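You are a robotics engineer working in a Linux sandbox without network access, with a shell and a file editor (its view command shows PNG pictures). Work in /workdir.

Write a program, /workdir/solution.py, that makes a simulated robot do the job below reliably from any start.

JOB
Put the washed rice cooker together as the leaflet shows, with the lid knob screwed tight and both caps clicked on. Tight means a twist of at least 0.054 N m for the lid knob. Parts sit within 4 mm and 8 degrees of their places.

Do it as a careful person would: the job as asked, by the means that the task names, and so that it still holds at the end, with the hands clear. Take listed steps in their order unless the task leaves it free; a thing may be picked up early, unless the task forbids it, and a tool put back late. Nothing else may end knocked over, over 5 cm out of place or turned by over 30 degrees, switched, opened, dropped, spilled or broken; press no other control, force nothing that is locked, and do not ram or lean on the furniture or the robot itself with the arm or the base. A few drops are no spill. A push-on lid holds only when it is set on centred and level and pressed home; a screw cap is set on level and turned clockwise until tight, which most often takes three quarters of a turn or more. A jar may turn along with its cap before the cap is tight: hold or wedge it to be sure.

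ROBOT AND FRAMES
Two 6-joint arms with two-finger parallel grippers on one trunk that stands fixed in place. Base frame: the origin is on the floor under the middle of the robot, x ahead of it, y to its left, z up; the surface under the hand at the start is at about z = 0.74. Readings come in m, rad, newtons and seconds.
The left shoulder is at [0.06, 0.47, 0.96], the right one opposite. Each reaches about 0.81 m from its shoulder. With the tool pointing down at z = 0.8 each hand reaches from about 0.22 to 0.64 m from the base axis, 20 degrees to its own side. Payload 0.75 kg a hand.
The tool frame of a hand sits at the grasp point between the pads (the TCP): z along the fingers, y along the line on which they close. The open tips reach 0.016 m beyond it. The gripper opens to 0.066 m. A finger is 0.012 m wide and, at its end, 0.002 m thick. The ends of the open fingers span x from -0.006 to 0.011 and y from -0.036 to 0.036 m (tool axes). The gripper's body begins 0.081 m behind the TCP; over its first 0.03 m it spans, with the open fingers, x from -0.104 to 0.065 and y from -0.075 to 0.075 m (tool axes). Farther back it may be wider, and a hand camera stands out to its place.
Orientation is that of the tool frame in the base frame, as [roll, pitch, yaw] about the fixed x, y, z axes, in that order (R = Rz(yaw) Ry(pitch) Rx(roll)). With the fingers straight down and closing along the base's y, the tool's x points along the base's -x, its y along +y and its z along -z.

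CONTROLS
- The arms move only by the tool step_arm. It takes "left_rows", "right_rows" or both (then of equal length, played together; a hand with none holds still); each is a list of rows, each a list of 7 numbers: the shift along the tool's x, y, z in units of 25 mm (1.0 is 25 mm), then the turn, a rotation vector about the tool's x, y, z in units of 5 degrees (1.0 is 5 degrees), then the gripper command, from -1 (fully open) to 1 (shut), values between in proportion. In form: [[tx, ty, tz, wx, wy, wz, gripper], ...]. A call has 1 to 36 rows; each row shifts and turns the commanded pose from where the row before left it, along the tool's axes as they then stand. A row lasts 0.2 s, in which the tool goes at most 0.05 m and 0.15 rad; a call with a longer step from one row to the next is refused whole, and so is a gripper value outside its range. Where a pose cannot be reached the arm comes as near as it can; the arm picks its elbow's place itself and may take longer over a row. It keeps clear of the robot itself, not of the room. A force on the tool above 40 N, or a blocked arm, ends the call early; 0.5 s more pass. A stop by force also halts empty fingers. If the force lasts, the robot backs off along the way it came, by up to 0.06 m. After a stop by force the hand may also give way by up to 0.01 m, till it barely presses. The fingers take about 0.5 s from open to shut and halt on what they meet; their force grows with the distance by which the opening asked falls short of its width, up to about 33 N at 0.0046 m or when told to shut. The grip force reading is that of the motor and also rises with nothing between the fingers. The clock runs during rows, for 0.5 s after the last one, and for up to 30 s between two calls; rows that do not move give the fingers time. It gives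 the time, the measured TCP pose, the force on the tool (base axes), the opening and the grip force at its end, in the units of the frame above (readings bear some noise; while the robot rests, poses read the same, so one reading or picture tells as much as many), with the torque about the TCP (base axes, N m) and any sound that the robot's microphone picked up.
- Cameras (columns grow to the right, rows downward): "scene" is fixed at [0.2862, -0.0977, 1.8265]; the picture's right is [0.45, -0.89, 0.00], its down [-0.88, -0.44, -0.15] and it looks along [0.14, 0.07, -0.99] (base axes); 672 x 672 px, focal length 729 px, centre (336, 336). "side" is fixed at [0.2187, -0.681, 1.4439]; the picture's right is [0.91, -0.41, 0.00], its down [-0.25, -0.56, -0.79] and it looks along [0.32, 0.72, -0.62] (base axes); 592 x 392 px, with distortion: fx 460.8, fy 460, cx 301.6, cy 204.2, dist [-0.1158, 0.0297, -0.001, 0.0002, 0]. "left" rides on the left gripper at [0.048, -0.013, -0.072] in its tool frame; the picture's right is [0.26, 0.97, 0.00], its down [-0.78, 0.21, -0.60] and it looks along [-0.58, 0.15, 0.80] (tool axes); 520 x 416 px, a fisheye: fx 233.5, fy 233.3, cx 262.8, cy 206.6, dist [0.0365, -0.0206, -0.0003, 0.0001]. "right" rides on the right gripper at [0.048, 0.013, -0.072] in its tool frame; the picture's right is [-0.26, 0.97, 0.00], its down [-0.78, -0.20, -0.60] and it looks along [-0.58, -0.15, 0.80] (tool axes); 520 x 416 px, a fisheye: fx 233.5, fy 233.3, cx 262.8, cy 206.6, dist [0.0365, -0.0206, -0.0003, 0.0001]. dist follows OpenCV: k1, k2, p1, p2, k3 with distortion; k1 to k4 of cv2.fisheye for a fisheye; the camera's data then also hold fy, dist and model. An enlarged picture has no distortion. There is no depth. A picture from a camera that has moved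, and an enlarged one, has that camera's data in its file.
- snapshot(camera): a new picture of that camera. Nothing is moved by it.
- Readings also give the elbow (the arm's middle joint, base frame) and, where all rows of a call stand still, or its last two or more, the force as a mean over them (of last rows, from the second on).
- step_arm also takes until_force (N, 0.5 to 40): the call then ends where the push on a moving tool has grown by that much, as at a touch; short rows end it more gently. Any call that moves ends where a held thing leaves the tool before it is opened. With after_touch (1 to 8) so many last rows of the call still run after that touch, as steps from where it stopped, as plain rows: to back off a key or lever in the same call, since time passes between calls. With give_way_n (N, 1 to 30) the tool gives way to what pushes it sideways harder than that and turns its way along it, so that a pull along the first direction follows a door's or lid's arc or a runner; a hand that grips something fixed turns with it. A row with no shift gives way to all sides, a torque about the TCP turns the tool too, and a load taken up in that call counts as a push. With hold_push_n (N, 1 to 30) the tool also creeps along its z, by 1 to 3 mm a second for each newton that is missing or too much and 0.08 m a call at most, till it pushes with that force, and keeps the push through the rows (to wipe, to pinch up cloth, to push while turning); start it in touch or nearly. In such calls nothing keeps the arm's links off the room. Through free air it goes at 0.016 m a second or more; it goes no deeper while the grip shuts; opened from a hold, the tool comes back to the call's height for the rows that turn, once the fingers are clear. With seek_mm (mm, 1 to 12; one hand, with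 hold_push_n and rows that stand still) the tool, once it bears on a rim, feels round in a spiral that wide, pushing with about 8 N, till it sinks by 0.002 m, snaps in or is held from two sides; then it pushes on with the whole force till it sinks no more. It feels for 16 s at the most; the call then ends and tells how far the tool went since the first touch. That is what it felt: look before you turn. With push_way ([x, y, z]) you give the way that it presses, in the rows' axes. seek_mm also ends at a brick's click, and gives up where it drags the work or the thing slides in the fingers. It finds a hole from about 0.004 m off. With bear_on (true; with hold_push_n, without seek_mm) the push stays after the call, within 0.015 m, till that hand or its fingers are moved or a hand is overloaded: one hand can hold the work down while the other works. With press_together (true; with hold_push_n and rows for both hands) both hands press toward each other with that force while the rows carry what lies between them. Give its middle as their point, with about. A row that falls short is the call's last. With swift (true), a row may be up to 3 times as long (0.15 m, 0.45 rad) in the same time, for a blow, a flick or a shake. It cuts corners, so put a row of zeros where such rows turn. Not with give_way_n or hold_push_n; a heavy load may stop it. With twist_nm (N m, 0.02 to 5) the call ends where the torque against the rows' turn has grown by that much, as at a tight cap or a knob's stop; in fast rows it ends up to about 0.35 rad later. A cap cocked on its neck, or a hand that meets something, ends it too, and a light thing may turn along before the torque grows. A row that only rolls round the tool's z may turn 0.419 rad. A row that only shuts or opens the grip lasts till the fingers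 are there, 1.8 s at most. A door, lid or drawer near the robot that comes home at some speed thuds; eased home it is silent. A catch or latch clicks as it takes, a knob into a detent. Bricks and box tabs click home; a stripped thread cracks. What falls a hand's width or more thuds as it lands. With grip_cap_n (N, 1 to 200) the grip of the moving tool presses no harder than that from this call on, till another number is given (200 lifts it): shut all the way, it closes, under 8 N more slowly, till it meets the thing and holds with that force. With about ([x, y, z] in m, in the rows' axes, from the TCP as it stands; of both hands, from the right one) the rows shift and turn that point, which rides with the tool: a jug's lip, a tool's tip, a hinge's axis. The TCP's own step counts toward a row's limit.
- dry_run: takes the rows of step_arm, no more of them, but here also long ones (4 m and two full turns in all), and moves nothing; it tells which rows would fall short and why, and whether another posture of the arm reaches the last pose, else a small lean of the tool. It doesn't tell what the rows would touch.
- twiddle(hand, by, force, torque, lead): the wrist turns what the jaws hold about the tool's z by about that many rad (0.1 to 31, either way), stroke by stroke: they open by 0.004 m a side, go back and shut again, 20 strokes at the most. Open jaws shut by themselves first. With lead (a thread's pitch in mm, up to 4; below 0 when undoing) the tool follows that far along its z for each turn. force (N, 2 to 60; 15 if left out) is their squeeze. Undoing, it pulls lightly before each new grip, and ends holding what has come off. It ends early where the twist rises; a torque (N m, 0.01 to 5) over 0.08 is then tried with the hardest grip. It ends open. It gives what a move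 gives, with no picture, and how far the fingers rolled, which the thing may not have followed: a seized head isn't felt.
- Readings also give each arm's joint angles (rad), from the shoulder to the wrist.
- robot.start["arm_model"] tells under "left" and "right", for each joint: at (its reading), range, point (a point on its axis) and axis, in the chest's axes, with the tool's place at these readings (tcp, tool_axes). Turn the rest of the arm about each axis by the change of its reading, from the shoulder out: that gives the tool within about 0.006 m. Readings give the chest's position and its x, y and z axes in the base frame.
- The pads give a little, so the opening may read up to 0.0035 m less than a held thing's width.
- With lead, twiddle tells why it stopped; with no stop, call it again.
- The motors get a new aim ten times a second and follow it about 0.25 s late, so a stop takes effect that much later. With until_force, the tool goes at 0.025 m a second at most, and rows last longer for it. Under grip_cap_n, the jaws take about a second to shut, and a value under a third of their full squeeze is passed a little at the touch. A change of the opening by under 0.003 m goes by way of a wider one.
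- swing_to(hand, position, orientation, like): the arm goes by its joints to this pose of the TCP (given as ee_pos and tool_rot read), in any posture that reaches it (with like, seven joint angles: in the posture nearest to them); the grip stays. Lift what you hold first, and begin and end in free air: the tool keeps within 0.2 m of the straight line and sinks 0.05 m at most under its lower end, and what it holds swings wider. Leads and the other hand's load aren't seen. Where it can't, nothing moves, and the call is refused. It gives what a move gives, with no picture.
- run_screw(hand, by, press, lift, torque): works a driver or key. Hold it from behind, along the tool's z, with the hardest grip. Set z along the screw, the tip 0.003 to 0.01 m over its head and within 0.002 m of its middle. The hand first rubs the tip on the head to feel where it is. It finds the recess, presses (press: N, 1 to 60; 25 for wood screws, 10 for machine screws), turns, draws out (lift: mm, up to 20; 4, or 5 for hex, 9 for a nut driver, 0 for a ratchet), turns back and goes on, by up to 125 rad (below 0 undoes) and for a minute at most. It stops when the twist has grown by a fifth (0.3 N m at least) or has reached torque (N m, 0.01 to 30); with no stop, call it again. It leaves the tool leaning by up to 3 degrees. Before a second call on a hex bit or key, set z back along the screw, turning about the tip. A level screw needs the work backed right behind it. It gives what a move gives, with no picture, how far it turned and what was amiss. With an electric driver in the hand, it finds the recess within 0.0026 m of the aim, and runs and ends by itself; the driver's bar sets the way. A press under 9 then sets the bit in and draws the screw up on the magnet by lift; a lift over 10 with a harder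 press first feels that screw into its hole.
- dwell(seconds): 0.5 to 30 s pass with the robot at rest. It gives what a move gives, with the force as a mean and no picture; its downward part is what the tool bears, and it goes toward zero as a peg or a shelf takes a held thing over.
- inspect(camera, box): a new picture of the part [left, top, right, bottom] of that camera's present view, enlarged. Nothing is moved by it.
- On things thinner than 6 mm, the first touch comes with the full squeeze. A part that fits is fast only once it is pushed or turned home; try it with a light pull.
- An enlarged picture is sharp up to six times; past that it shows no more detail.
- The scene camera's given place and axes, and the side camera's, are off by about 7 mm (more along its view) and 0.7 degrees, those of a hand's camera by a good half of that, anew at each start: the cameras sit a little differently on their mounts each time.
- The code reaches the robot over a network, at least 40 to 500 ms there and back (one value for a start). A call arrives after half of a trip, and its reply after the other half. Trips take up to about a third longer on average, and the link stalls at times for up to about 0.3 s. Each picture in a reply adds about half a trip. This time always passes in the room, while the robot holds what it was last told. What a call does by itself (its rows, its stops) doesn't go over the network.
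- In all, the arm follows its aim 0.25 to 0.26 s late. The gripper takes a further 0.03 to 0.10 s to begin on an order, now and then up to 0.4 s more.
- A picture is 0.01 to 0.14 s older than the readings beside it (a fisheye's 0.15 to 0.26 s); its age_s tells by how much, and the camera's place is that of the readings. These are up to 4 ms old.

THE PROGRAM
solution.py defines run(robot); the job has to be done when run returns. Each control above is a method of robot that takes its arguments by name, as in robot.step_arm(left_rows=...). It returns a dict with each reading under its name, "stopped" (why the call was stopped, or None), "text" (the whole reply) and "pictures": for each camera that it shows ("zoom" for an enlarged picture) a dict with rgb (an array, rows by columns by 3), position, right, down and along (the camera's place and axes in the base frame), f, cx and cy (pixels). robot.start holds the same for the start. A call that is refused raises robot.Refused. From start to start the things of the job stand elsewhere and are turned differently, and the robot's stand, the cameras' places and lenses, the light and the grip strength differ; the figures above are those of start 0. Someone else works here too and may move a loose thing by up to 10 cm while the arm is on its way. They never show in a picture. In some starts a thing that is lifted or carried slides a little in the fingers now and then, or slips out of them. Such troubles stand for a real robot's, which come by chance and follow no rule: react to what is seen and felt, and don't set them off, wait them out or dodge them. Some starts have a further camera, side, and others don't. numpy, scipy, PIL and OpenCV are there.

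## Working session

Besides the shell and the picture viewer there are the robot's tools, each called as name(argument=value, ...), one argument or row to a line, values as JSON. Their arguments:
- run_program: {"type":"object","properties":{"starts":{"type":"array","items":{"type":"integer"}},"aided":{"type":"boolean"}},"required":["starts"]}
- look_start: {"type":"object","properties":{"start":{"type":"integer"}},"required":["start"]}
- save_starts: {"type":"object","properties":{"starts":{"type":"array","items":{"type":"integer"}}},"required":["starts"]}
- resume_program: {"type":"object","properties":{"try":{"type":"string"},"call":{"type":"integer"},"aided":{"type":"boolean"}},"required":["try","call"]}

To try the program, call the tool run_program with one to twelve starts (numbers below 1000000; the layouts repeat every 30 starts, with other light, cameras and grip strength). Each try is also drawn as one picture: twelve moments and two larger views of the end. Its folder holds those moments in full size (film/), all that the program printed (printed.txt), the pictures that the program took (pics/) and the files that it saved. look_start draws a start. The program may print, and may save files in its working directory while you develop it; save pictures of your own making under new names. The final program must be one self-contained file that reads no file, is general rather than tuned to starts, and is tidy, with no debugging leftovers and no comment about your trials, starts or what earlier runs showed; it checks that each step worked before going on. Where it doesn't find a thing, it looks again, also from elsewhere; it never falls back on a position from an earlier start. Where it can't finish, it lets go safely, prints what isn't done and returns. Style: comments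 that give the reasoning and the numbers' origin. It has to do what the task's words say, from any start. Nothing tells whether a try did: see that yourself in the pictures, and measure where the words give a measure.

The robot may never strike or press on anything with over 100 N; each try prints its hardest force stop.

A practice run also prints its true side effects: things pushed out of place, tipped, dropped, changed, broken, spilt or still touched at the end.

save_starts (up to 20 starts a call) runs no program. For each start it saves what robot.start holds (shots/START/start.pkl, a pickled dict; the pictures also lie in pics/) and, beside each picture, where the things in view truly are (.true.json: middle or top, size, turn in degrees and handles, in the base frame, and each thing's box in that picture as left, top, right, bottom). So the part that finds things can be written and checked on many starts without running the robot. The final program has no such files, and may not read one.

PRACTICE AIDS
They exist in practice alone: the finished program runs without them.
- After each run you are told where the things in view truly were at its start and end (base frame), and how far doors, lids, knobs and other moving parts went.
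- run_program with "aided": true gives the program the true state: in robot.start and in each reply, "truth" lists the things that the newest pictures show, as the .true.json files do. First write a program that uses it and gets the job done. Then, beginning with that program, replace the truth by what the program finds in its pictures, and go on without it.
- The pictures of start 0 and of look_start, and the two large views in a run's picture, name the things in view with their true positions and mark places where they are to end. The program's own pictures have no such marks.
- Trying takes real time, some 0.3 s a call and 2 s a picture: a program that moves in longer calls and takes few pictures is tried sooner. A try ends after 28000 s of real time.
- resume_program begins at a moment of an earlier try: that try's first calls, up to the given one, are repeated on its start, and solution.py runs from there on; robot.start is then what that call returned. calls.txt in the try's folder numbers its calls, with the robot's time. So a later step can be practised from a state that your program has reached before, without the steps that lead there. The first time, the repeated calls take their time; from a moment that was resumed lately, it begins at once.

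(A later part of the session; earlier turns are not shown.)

```bash
cd /workdir && ls && cat dev/build.py && cat dev/hook.py && cat exp/full.py && wc -l src/*.py
```

```text
__pycache__
bak
dev
exp
pics
runs
shots
solution.py
src
start0
t1.py
t2.py
t3.py
t4.py
t5.py
t6.py
t7.py
t8.py
t9.py
v
import sys,glob
src=''.join(open(f).read() for f in sorted(glob.glob('/workdir/src/*.py')))
if len(sys.argv)>1: src+='\n\n'+open('/workdir/dev/hook.py').read()+open(sys.argv[1]).read()
open('/workdir/solution.py','w').write(src)
import pickle,time,sys,traceback,copy
np.set_printoptions(precision=1,suppress=True,linewidth=170)
LOG=[];_T0=time.time();_NOTES=open('notes.txt','w');_CALLS=[0]
def note(*a):
    print('[%d %.0fs]'%(_CALLS[0],time.time()-_T0),*a,file=_NOTES,flush=True)
_view=Arm.view
def _v(self,box=None):
    v=_view(self,box);LOG.append(dict(kind='view',cam=self.name,n=_CALLS[0],rgb=v.rgb,lens={k:getattr(v,k) for k in('size','focal','centre','fisheye','dist','pose')},tool=v.tool,creep=v.tool[:3,3]-self.pose()[:3,3],width=self.width,joints=self.joints,tag=TAG[0]));return v
Arm.view=_v
_sview=Cell.scene_view
def _s(self,*a,**k):
    v=_sview(self,*a,**k)
    if v: LOG.append(dict(kind='view',cam='scene',n=_CALLS[0],rgb=v.rgb,lens={k:getattr(v,k) for k in('size','focal','centre','fisheye','dist','pose')},tag=TAG[0]))
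    return v
Cell.scene_view=_s
TAG=['']
class Spy:
    def __init__(s,r): s.r=r;s.start=r.start;s.Refused=r.Refused;s.truth={t['name']:t for t in r.start.get('truth',[])}
    def __getattr__(s,k):
        def f(**a):
            _CALLS[0]+=1;r=getattr(s.r,k)(**a)
            for t in r.get('truth') or []: s.truth[t['name']]=t
            if k not in('snapshot','inspect'):
                LOG.append(dict(kind=k,n=_CALLS[0],args=a,reply={x:y for x,y in r.items() if x!='pictures'},tag=TAG[0]))
                extra=[l for l in r['text'].split('\n') if not l.startswith(('stops so far','time','left_','right_','chest','left joints','right joints','stops so far'))]
                extra=[l for l in extra if l]
                if extra or r['stopped']: note('   >>',r['stopped'],'|'.join(extra)[:400])
            return r
        return f
def mark(views,shape,pose):
    for v in views:
        for e in LOG[::-1]:
            if e['kind']=='view' and e['rgb'] is v.rgb: e.setdefault('marks',[]).append(v.edges(shape,pose)[2]);break
def save_state(c,name,**more):
    plain=lambda o:{k:v for k,v in o.__dict__.items() if isinstance(v,(np.ndarray,float,int,str,set))or k=='sightings'}
    pickle.dump(dict(objs=[plain(o) for o in [c]+c.arms],things={k:t.pose for k,t in c.things.items()},flat={p.name:p.lies_flat for p in c.parts},start=START[0],more=more),open(name,'wb'))
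    note('SAVED',name,'after call',_CALLS[0])
def load_state(robot,name,cls=None):
    d=pickle.load(open(name,'rb'));now=robot.start;robot.start=START[0]=d['start']
    c=(cls or Job)(robot);robot.start=now
    for o,x in zip([c]+c.arms,d['objs']): o.__dict__.update(x)
    c.scene_lens.pose=c.scene_fix@c.scene_given;c.things.pop('unknown',0)
    c.things['stand']=Thing('stand',stand_shape());c.things['trunk']=Thing('trunk', Shape().block(cuboid(-200, 195, -700, 700, 500, 820), spacing=0))
    for k,p in d['things'].items():
        if k in c.things: c.things[k].pose=p
    if 'stand' not in d['things']: del c.things['stand']
    for a in c.arms: a.take_reading(now)
    for p in c.parts: p.lies_flat=d.get('flat',{}).get(p.name,True)
    for a in c.arms: a.heard=''
    c.more=d['more'];return c
START=[None]
_run=run
def run(robot):
    robot=Spy(robot)
    if 'arm_model' in robot.start and 'scene' in robot.start.get('pictures',{}): pickle.dump(robot.start,open('start.pkl','wb'));START[0]=robot.start
    try: experiment(robot)
    except Exception: note(traceback.format_exc())
    finally: note('end');pickle.dump(LOG,open('log2.pkl','wb'))
TN={'lid':'cooker lid','paddle':'rice paddle'}
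def set_truth(c,robot,parts):
    T=robot.truth;ck=np.r_[np.array(T['rice cooker']['centre'][:2])-[-.015,.011],.75];c.things.pop('unknown',0)
    for part in parts:
        t=T[TN.get(part.name,part.name)]
        R=turns(Z,(t['yaw']+90)*DEG);tl=t['tilt']*DEG
        if t['tilt']==90: R=R@turn((X if part.name=='paddle holder' else Y)*tl)
        elif t['tilt']>5: R=turn(Y*tl*(1 if part.name=='lid' else -1))@R
        part.pose=frame(R,np.array(t['centre'])-ck-R@part.middle);c.things[part.name]=part;part.lies_flat=t['tilt'] in(0,90) and t['centre'][2]<.80
    c.things['stand']=Thing('stand',stand_shape(),shift([-.16,-.276,0]));c.things['trunk']=Thing('trunk', Shape().block(cuboid(-200, 195, -700, 700, 500, 820), spacing=0),c.arms[0].base)
def begin(robot):
    c=Job(robot)
    for a in c.arms: a.follow([a.rest])
    c.find_cooker(.09)
    for a in c.arms:
        c.calibrate(a);c.travel(a,a.rest)
    return c

def st(a,tag=''):
    r=a.reply;T=a.pose();f=r.get(a.name+'_mean force',r[a.name+'_contact_force'])
    note(tag,'pad',carry(T,PAD)*1e3,'w %.1f gf %.0f'%(a.width*1e3,r[a.name+'_grasp_force']),'F',np.array(f),'M',np.array(r[a.name+'_ft_torque'])*100)
def desc(m):
    f=lambda T:'%d@%d'%((np.pi-tilt(T))/DEG,heading(T[:3,2])/DEG)
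    return f"{m.arm.name[0].upper()}w{m.width*1e3:.0f}:{f(m.pick)}>{f(m.drop)}"
def up(T,h): return shift(Z*h)@T

def tr(c,tag=''):
    T=c.robot.truth
    if T: note('   truth',tag,*[f"{k[:9]} {np.array(T[k]['centre'])*1e3} y{T[k]['yaw']} t{T[k]['tilt']};" for k in ([TN.get(tag,tag)] if tag else ['lid knob','cooker lid','steam basket','inner pot'])+['rice cooker'] if k in T])
def experiment(robot): _run(robot)
   100 src/10_math.py
   165 src/20_shape.py
   223 src/30_view.py
   346 src/40_arm.py
    75 src/50_things.py
    66 src/55_room.py
   163 src/60_cell.py
   203 src/70_plan.py
   147 src/74_find.py
   242 src/75_survey.py
   296 src/80_hands.py
   205 src/90_job.py
  2231 total
```

```bash
cd /workdir && cat src/10_math.py src/20_shape.py src/30_view.py
```

```text
import contextlib
import copy
import itertools

import cv2
import numpy as np
from scipy.optimize import least_squares, nnls
from scipy.spatial import ConvexHull
from scipy.spatial.transform import Rotation

MM = 1e-3
DEG = np.pi / 180
X, Y, Z = np.eye(3)


# ---------------------------------------------------------------- poses

def turn(vector):
    return cv2.Rodrigues(np.asarray(vector, float))[0]


def turn_vector(matrix):
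    return Rotation.from_matrix(matrix[:3, :3]).as_rotvec()


def turns(axis, angles):
    """Rotation matrices about one axis."""
    cross = np.cross(np.eye(3), axis)
    angles = np.asarray(angles, float)[..., None, None]
    return np.eye(3) + np.sin(angles) * cross + (1 - np.cos(angles)) * (cross @ cross)


def frame(rotation=np.eye(3), place=(0, 0, 0)):
    """A pose, or a stack of poses."""
    pose = np.zeros(np.broadcast_shapes(rotation.shape[:-2], np.shape(place)[:-1]) + (4, 4))
    pose[..., :3, :3], pose[..., :3, 3], pose[..., 3, 3] = rotation, place, 1
    return pose


def shift(vector):
    return frame(place=vector)


def spin(vector):
    return frame(turn(vector))


def inverse(pose):
    back = pose[..., :3, :3].swapaxes(-1, -2)
    return frame(back, -(back @ pose[..., :3, 3:])[..., 0])


def carry(pose, points):
    place = pose[..., None, :3, 3] if np.ndim(points) > 1 else pose[..., :3, 3]
    return points @ pose[..., :3, :3].swapaxes(-1, -2) + place


def nudged(pose, step):
    """The pose shifted by step[:3] and turned about its own origin by step[3:], in the outer axes."""
    return frame(turn(step[3:]) @ pose[:3, :3], pose[:3, 3] + step[:3])


def gap(a, b):
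    """The step that takes pose a to pose b (see nudged)."""
    return np.r_[b[:3, 3] - a[:3, 3], turn_vector(b[:3, :3] @ a[:3, :3].T)]


def norm(vectors):
    return np.linalg.norm(vectors, axis=-1)


def unit(vectors):
    return vectors / (norm(vectors)[..., None] + 1e-12)


def dot(a, b):
    return (a * b).sum(-1)


def heading(vector):
    return np.arctan2(vector[..., 1], vector[..., 0])


def wrap(angle, period=2 * np.pi):
    return (angle + period / 2) % period - period / 2


def tilt(pose):
    return np.arccos(np.clip(pose[..., 2, 2], -1, 1))



def between(a, b, count):
    """Poses on the straight way from a to b, without a."""
    return np.array([nudged(a, gap(a, b) * share) for share in np.arange(1, count + 1) / count])


def tool_pose(place, course, lean=0.0):
    """Fingers down, then leant so that they point along the course. The hand's camera is on the near side."""
    return frame(turns(Z, course) @ turns(Y, np.pi - lean), place)

# ---------------------------------------------------------------- shapes

def cuboid(x0, x1, y0, y1, z0, z1):
    return [[(x0, y0, z), (x1, y0, z), (x1, y1, z), (x0, y1, z)] for z in (z0, z1)]


class Shape:
    """A rigid thing as the edges that a picture shows of it and the solids that hide them.

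    Sizes are given in mm. An edge sample is a row of: point, tangent, the normals of the two faces
    that meet there, and the radius to which the edge is rounded.
    """

    def __init__(self):
        self.edges, self.blocks, self.cones, self.turned = np.zeros((0, 13)), [], [], []
        self.skin = np.zeros((0, 3))  # points on its surface

    def add_edge(self, points, tangent, face_a, face_b, radius):
        columns = [np.broadcast_to(c, points.shape) for c in (points, tangent, face_a, face_b)]
        self.edges = np.vstack([self.edges, np.column_stack(columns + [np.full(len(points), radius)])])

    def convex(self, ends, radius, spacing, sign):
        """Adds the edges of the solid between two like polygons and gives its planes."""
        a, b = np.array(ends, float) * MM
        n = len(a)
        faces = [a, b] + [np.array([a[i], a[(i + 1) % n], b[(i + 1) % n], b[i]]) for i in range(n)]
        normals = [unit(np.cross(f[1] - f[0], f[2] - f[0]) * 1e6) for f in faces]
        normals = [m * np.sign(m @ (f[0] - np.vstack([a, b]).mean(0))) for m, f in zip(normals, faces)]
        for i in range(n if spacing else 0):
            j = (i + 1) % n
            for p, q, f, g in ((a[i], a[j], 0, i + 2), (b[i], b[j], 1, i + 2), (a[j], b[j], i + 2, j + 2)):
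                count = max(1, int(norm(q - p) / MM / spacing + 0.37))
                share = 0.08 + 0.84 * (np.arange(count) + 0.5) / count
                self.add_edge(p + share[:, None] * (q - p), unit(q - p), sign * normals[f], sign * normals[g],
                              radius * MM)
        return np.array([[*m, m @ f[0]] for m, f in zip(normals, faces)])

    def block(self, ends, radius=0.0, hollow=None, spacing=1.5):
        outer = self.convex(ends, radius, spacing, 1)
        inner = None
        if hollow is not None:
            inner = self.convex(hollow, 0, spacing, -1)
            # The hollow's mouth lies in a face of the block, which is one of the faces at its edges.
            for plane in outer:
                for columns in (slice(6, 9), slice(9, 12)):
                    at_mouth = abs(self.edges[:, :3] @ plane[:3] - plane[3]) < 1e-6
                    self.edges[at_mouth & (self.edges[:, columns] @ plane[:3] < -0.999), columns] = plane[:3]
                inner[abs(inner - plane).max(1) < 1e-6, 3] += 1
            inner[:, 3] += 0.05 * MM
        self.blocks.append((outer, inner))
        low, high = np.array(ends, float) * MM
        rings = np.linspace(low, high, 5)
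        self.skin = np.vstack([self.skin, np.linspace(rings, np.roll(rings, 1, 1), 4, False).reshape(-1, 3)])
        return self

    def hull(self, points):
        """A solid that only hides things."""
        self.blocks.append((ConvexHull(np.array(points, float) * MM).equations * [1, 1, 1, -1], None))
        return self

    def lathe(self, profile, at=(0, 0), count=48):
        """A turned solid about z. The profile (r, z, rounding) runs outward below and inward on top.

        A corner without a rounding shows no usable edge.
        """
        corners = np.array([p[:2] for p in profile], float) * MM
        along = unit(np.diff(corners, axis=0) * 1e3)
        outward = np.column_stack([along[:, 1], -along[:, 0]])
        angle = np.arange(count) * 2 * np.pi / count
        radial = np.column_stack([np.cos(angle), np.sin(angle), 0 * angle])
        middle = np.array([*at, 0]) * MM
        for i in range(1, len(profile) - 1):
            if len(profile[i]) == 3:
                faces = [radial * r + Z * z for r, z in outward[i - 1:i + 1]]
                self.add_edge(middle + radial * corners[i, 0] + Z * corners[i, 1], np.cross(Z, radial), *faces,
                              profile[i][2] * MM)
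        self.cones += [(middle, *p, *q) for p, q in zip(corners, corners[1:])]
        self.turned.append((middle, np.vstack([corners[:1] * [0, 1], corners, corners[-1:] * [0, 1]])))
        self.skin = np.vstack([self.skin] + [middle + r * radial[::count // 16] + z * Z for r, z in corners if r])
        return self

    def distance(self, points):
        """From each point to the solid, below zero inside. Off a block's corners it comes out a little short."""
        least = np.full(len(points), np.inf)
        for outer, inner in self.blocks:
            away = (points @ outer[:, :3].T - outer[:, 3]).max(1)
            if inner is not None:
                away = np.maximum(away, (inner[:, 3] - points @ inner[:, :3].T).min(1))
            least = np.minimum(least, away)
        for middle, corners in self.turned:
            r, z = norm(points[:, :2] - middle[:2]), points[:, 2]
            square, inside = np.full(len(points), np.inf), np.zeros(len(points), bool)
            for (r0, z0), (dr, dz) in zip(corners, np.diff(corners, axis=0)):
                if dr or dz:
                    share = np.clip(((r - r0) * dr + (z - z0) * dz) / (dr * dr + dz * dz), 0, 1)
                    square = np.minimum(square, (r - r0 - share * dr) ** 2 + (z - z0 - share * dz) ** 2)
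                if dz:
                    inside ^= ((z > z0) != (z > z0 + dz)) & (r < r0 + (z - z0) * dr / dz)
            least = np.minimum(least, np.where(inside, -1, 1) * np.sqrt(square))
        return least

    def hides(self, eye, points):
        ray = points - eye
        end = 1 - 0.3 * MM / norm(ray)
        hidden = np.zeros(len(points), bool)

        def span(planes):
            rate = ray @ planes[:, :3].T + 1e-12
            meet = (planes[:, 3] - planes[:, :3] @ eye) / rate
            return (np.where(rate < 0, meet, 0).max(1).clip(0),
                    np.minimum(np.where(rate > 0, meet, 1).min(1), end))

        for outer, inner in self.blocks:
            enter, leave = span(outer)
            hit = enter < leave
            if inner is not None:
                free_from, free_to = span(inner)
                hit &= (free_from > enter) | (free_to < leave)
            hidden |= hit
        for middle, r0, z0, r1, z1 in self.cones:
            start = eye - middle
            if abs(z1 - z0) < 1e-6:
                t = (z0 - start[2]) / (ray[:, 2] + 1e-12)
                r = norm(start[:2] + t[:, None] * ray[:, :2])
                hidden |= (t > 0) & (t < end) & ((r - r0) * (r - r1) < 0)
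                continue
            slope = (r1 - r0) / (z1 - z0)
            r_start, r_rate = r0 + slope * (start[2] - z0), slope * ray[:, 2]
            a = dot(ray[:, :2], ray[:, :2]) - r_rate ** 2 + 1e-15
            b = ray[:, :2] @ start[:2] - r_start * r_rate
            square = b * b - a * (start[:2] @ start[:2] - r_start ** 2)
            for root in (-1, 1):
                t = (-b + root * np.sqrt(abs(square))) / a
                z = start[2] + t * ray[:, 2]
                hidden |= (square > 0) & (t > 0) & (t < end) & ((z - z0) * (z - z1) < 0)
        return hidden

    def outline(self, eye):
        """Edge points and tangents as seen from the eye, a point just outside of each, and whether
        the edge faces the eye at all and is a border of the silhouette."""
        point, tangent, a, b, radius = np.split(self.edges, [3, 6, 9, 12], axis=1)
        sight = unit(point - eye)
        shows_a, shows_b = dot(a, sight) < 0, dot(b, sight) < 0
        middle = unit(a + b)
        # On a rounded edge the silhouette lies where the sight line grazes the rounding.
        graze = unit(np.cross(tangent, sight))
        graze *= np.sign(dot(graze, middle))[:, None]
        border = shows_a != shows_b
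        seen = point + radius * (np.where(border[:, None], graze, middle) - middle / dot(middle, a)[:, None])
        rows = [(seen, tangent, point + 0.15 * MM * middle, shows_a | shows_b, border)]
        for centre, r0, z0, r1, z1 in self.cones:
            if z1 - z0 > max(2 * abs(r1 - r0), 4 * MM) and min(r0, r1) > 0:
                start = eye - centre
                cosine = (r0 + (r1 - r0) / (z1 - z0) * (start[2] - z0)) / (norm(start[:2]) + 1e-9)
                share = np.linspace(0.2, 0.8, int(np.clip((z1 - z0) / (2 * MM) + 0.37, 3, 10)))[:, None]
                for side in (-1, 1):
                    angle = heading(start) + side * np.arccos(np.clip(cosine, -1, 1))
                    radial = np.array([np.cos(angle), np.sin(angle), 0])
                    low, high = centre + r0 * radial + z0 * Z, centre + r1 * radial + z1 * Z
                    line = low + share * (high - low)
                    there = np.full(len(line), abs(cosine) < 0.95)
                    rows.append((line, 0 * line + unit(high - low), line + 0.15 * MM * radial, there, there))
        return [np.concatenate(column) for column in zip(*rows)]


# ---------------------------------------------------------------- pictures

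PIXEL_ORIGIN = 0.5  # the cameras' data count from a pixel's corner, arrays from its middle
EDGE_STEP = 0.12  # a step in brightness of this share counts as half an edge
SEEN, SURE, PLAIN = 0.22, 0.32, 0.39  # a fit's score is 0.35 to 0.65 on the right thing, and below 0.22 on none
HUES = np.array([[1, 0, 0], [-1, 1, 1], [0, -1, 0]], np.float32)


class Lens:
    """A camera's projection and its pose in the world."""

    def __init__(self, picture):
        self.size = np.array(picture['rgb'].shape[1::-1])
        self.focal = np.array([picture['f'], picture.get('fy', picture['f'])])
        self.centre = np.array([picture['cx'], picture['cy']]) - PIXEL_ORIGIN
        self.fisheye = picture.get('model') == 'fisheye'
        self.dist = np.array(picture.get('dist', np.zeros(5)), float)
        axes = np.column_stack([picture['right'], picture['down'], picture['along']])
        self.pose = frame(Rotation.from_matrix(axes).as_matrix(), picture['position'])

    @property
    def eye(self):
        return self.pose[:3, 3]

    def pixels(self, points):
        local = (points - self.eye) @ self.pose[:3, :3]
        k = self.dist
        if self.fisheye:
            off_axis = norm(local[..., :2]) + 1e-12
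            angle = np.arctan2(off_axis, local[..., 2])
            flat = local[..., :2] * (angle * np.polyval([*k[3::-1], 1], angle ** 2) / off_axis)[..., None]
        else:
            flat = local[..., :2] / np.maximum(local[..., 2:], 1e-4)
            flat = flat * np.polyval([k[1], k[0], 1], np.minimum(dot(flat, flat), 1.5))[..., None]
        return flat * self.focal + self.centre

    def rays(self, pixels):
        """Sight lines through pixels of a picture without distortion."""
        flat = (np.asarray(pixels, float) - self.centre) / self.focal
        return np.concatenate([flat, np.ones_like(flat[..., :1])], -1) @ self.pose[:3, :3].T

    def on_level(self, pixels, height):
        ray = self.rays(pixels)
        return self.eye + ray * ((height - self.eye[2]) / ray[..., 2:])

    def box_around(self, point, radius):
        """The square of the picture that holds a ball, moved inside the borders; None if the ball is out of view."""
        middle = self.pixels(point)
        if (point - self.eye) @ self.pose[:3, 2] < 0.01 or not self.shows(middle):
            return None
        half = np.clip(self.focal[0] * np.arctan(radius / norm(point - self.eye)), 20, self.size.min() / 2 - 1)
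        middle = np.clip(middle, half, self.size - half)
        return [int(b) for b in (*(middle - half), *(middle + half))]

    def shows(self, pixels, margin=3):
        inside = ((pixels > margin) & (pixels < self.size - 1 - margin)).all(-1)
        if self.fisheye:
            inside &= norm(pixels - self.centre) < 1.08 * self.focal[0]  # the picture's round border
        return inside


def sample(image, pixels):
    flat = np.ascontiguousarray(pixels.reshape(len(pixels), -1, 2), np.float32)
    values = cv2.remap(image, flat, None, cv2.INTER_LINEAR, borderMode=cv2.BORDER_REPLICATE)
    return values.reshape(pixels.shape[:-1] + image.shape[2:])


class View(Lens):
    """A picture prepared for finding edges. `screens` lists (shape, pose) of what may stand in the way."""

    def __init__(self, picture):
        super().__init__(picture)
        self.rgb = np.ascontiguousarray(picture['rgb'])
        self.screens = []
        # In the logarithm an edge in shadow is as strong as in the light; the offset keeps the grain down.
        self.tone = np.log(cv2.GaussianBlur(self.rgb.astype(np.float32), (0, 0), 0.8) + 14)
        self.blurred = {}

    def slopes(self, blur):
        """Gradients along columns and rows, of the brightness and of two colour differences."""
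        if blur not in self.blurred:
            mix = np.array([[0.33, 0.34, 0.33], [1.0, -1.0, 0], [0.4, 0.4, -0.8]], np.float32)
            image = cv2.GaussianBlur(self.tone @ mix.T, (0, 0), blur)
            scale = np.hypot(blur, 1.2) * 2.5 / 8  # a sharp step of 1 then gives a slope of about 1
            self.blurred[blur] = [cv2.Sobel(image, -1, 1 - i, i, scale=scale) for i in (0, 1)]
        return self.blurred[blur]

    def strength(self, pixels, normals, blur):
        """How clearly an edge with these normals shows at these pixels, from 0 to nearly 1."""
        by_x, by_y = (sample(s, pixels) for s in self.slopes(blur))
        normals = normals.reshape(len(normals), *[1] * (pixels.ndim - 2), 2).astype(np.float32)
        across = norm(by_x * normals[..., :1] + by_y * normals[..., 1:])
        along = norm(by_y * normals[..., :1] - by_x * normals[..., 1:])
        step = np.maximum(across - along, 0)
        return step / (step + EDGE_STEP)

    def edges(self, shape, pose, spacing=3.0):
        """The visible edge samples of a shape: their index, world points, pixels and normals in the picture."""
        eye = carry(inverse(pose), self.eye)
        point, tangent, outside, facing, _ = shape.outline(eye)
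        world = carry(pose, point)
        pixels = self.pixels(world)
        index = np.flatnonzero(facing & self.shows(pixels))
        index = index[~shape.hides(eye, outside[index])]
        for other, place in self.screens:
            if other is not shape and len(index):
                back = inverse(place)
                index = index[~other.hides(carry(back, self.eye), carry(back @ pose, outside[index]))]
        along = unit(self.pixels(world[index] + 1e-4 * tangent[index] @ pose[:3, :3].T) - pixels[index])
        # Samples that crowd in the picture tell nothing new.
        cell = np.column_stack([pixels[index] // spacing, abs(along[:, 0]) > 0.7])
        first = np.sort(np.unique(cell, axis=0, return_index=True)[1])
        index, along = index[first], along[first]
        return index, world[index], pixels[index], along[:, ::-1] * [1, -1]

    def match(self, pixels, normals, reach):
        """For each sample: the offset along its normal to the likeliest edge within reach, and its strength."""
        blur = 0.7 if reach < 7 else 1.5 if reach < 16 else 3.0
        offsets = np.linspace(-reach, reach, 25)
        lines = pixels[:, None] + offsets[:, None] * normals[:, None]
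        aside = normals[:, None, ::-1] * [1, -1] * (1 + blur)
        profile = sum(self.strength(lines + k * aside, normals, blur) for k in (-1, 0, 1)) / 3
        left, here, right = profile[:, :-2], profile[:, 1:-1], profile[:, 2:]
        worth = here * ((here >= left) & (here > right)) * np.exp(-1.5 * (offsets[1:-1] / reach) ** 2)
        best = np.arange(len(pixels)), worth.argmax(1)
        between = (right - left)[best] / (2 * (2 * here - left - right)[best] + 1e-9)
        return offsets[1:-1][best[1]] + np.clip(between, -0.5, 0.5) * reach / 12, here[best] * (worth[best] > 0)

    def rates(self, world, normals, origin):
        """Pixels along each normal per step (see nudged) of a pose with this origin."""
        here = self.pixels(world)
        by_shift = np.column_stack([dot(self.pixels(world + 1e-5 * axis) - here, normals) for axis in (X, Y, Z)]) / 1e-5
        return np.hstack([by_shift, np.cross(world - origin, by_shift)])

    def coloured(self, colour, white):
        """The pixels that pass a test of their red to green, green to blue and brightness (logarithms, against a grey)."""
        return colour(*np.moveaxis(self.tone @ HUES - white, -1, 0)).astype(np.float32)

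    def cover(self, thing, pose):
        """The pixels within a thing's outline."""
        corners = cv2.convexHull(np.clip(self.pixels(carry(pose, thing.shape.skin)), -5e3, 5e3).astype(np.int32))
        return cv2.fillConvexPoly(np.zeros(self.rgb.shape[:2], np.float32), corners, 1.0)

    def scale(self, point):
        """Pixels per metre at that point."""
        return self.focal[0] / norm(point - self.eye)


class Fit:
    """A pose found in pictures: how well the edges agree (0 to 1) and what they tell of it (an inverse covariance)."""

    def __init__(self, pose, score, info, count):
        self.pose, self.score, self.info, self.count = pose, score, info, count
        # A wrong pose may score well by the few edges that it shows; the right one has more of them agree.
        self.evidence = (score - SEEN) * count


def doubts(pose, pivot, sizes):
    """The spread (see refine) of a pose that may shift along the pivot's axes and turn about them by these sizes."""
    axes = pivot[:3, :3].T
    steps = np.block([[axes, 0 * axes], [np.cross(axes, pose[:3, 3] - pivot[:3, 3]), axes]])
    return steps.T * sizes


def refine(views, shape, pose, spread, reaches=(12, 8, 5, 3, 3), anchor=None):
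    """Moves a shape (or one for each view) onto the edges in the views.

    `spread` is the doubt about the anchor pose: 3 shifts and 3 turns, or six likely steps as columns.
    """
    shapes = shape if isinstance(shape, list) else [shape] * len(views)
    anchor = pose if anchor is None else anchor
    spread = np.diag(spread) if np.ndim(spread) == 1 else spread
    prior = np.linalg.inv(spread @ spread.T)
    info, weight = np.zeros((6, 6)), np.zeros(0)
    for reach in reaches:
        rows = []
        for view, shape in zip(views, shapes):
            _, world, pixels, normals = view.edges(shape, pose)
            if len(world):
                rows.append((view.rates(world, normals, pose[:3, 3]), *view.match(pixels, normals, reach)))
        if not rows:
            return Fit(pose, 0.0, info, 0)
        rates, offsets, strength = (np.concatenate(column) for column in zip(*rows))
        step, pull = np.zeros(6), prior @ gap(pose, anchor)
        for width in (1.0, 0.6, 0.4, 0.3, 0.3):
            weight = strength / (1 + ((offsets - rates @ step) / max(width * reach, 1.2)) ** 2) ** 2
            # Neighbouring samples share their error, so all of them count as some 40 with a pixel of noise.
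            trust = weight * min(1, 80 / len(weight)) / max(1, reach / 5) ** 2
            info = rates.T @ (rates * trust[:, None])
            step = np.linalg.solve(info + prior, rates.T @ (offsets * trust) + pull)
        pose = nudged(pose, step)
    return Fit(pose, weight.mean(), info, len(weight))


def slides(view, shape, pose, radius, count=3, level=False, steps=24):
    """The best few poses among shifts of up to `radius` across the view (or along the level, as on a table)."""
    _, world, pixels, normals = view.edges(shape, pose, spacing=6)
    if len(world) < 6:
        return []
    keep = np.unique(np.linspace(0, len(world) - 1, 160).astype(int))
    middle = world.mean(0)
    span = max(radius * view.scale(middle), 4)
    pitch = max(span / steps, 2.0)
    ticks = np.arange(-int(span / pitch), int(span / pitch) + 1) * pitch
    moves = np.stack(np.meshgrid(ticks, ticks), -1)
    blur = 1.5 if pitch < 3 else 3.0 if pitch < 6 else 5.0
    worth = view.strength(pixels[keep, None, None] + moves, normals[keep], blur).mean(0)
    peaks = np.argwhere(worth >= cv2.dilate(worth, np.ones((3, 3))))
    peaks = peaks[np.argsort(-worth[tuple(peaks.T)])[:count]]
    basis = np.array([X, Y]) if level else np.linalg.svd((middle - view.eye)[None])[2][1:]
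    rate = (view.pixels(middle + 1e-4 * basis) - view.pixels(middle)) / 1e-4
    return [(worth[tuple(p)], shift(moves[tuple(p)] @ np.linalg.inv(rate) @ basis) @ pose) for p in peaks]


def locate(views, shape, guesses, spread, radius, count=3, level=False):
    """The best fit of a shape near any of the guessed poses. The search runs in the first view."""
    starts = [s for guess in guesses for s in slides(views[0], shape, guess, radius, count, level)]
    starts = [pose for _, pose in sorted(starts, key=lambda s: -s[0])[:count]] or guesses[:1]
    fits = [refine(views, shape, start, spread, (14, 9, 6, 4)) for start in starts]
    best = max(fits, key=lambda f: f.score)
    return refine(views, shape, best.pose, spread, (5, 3, 3), anchor=starts[fits.index(best)])
```

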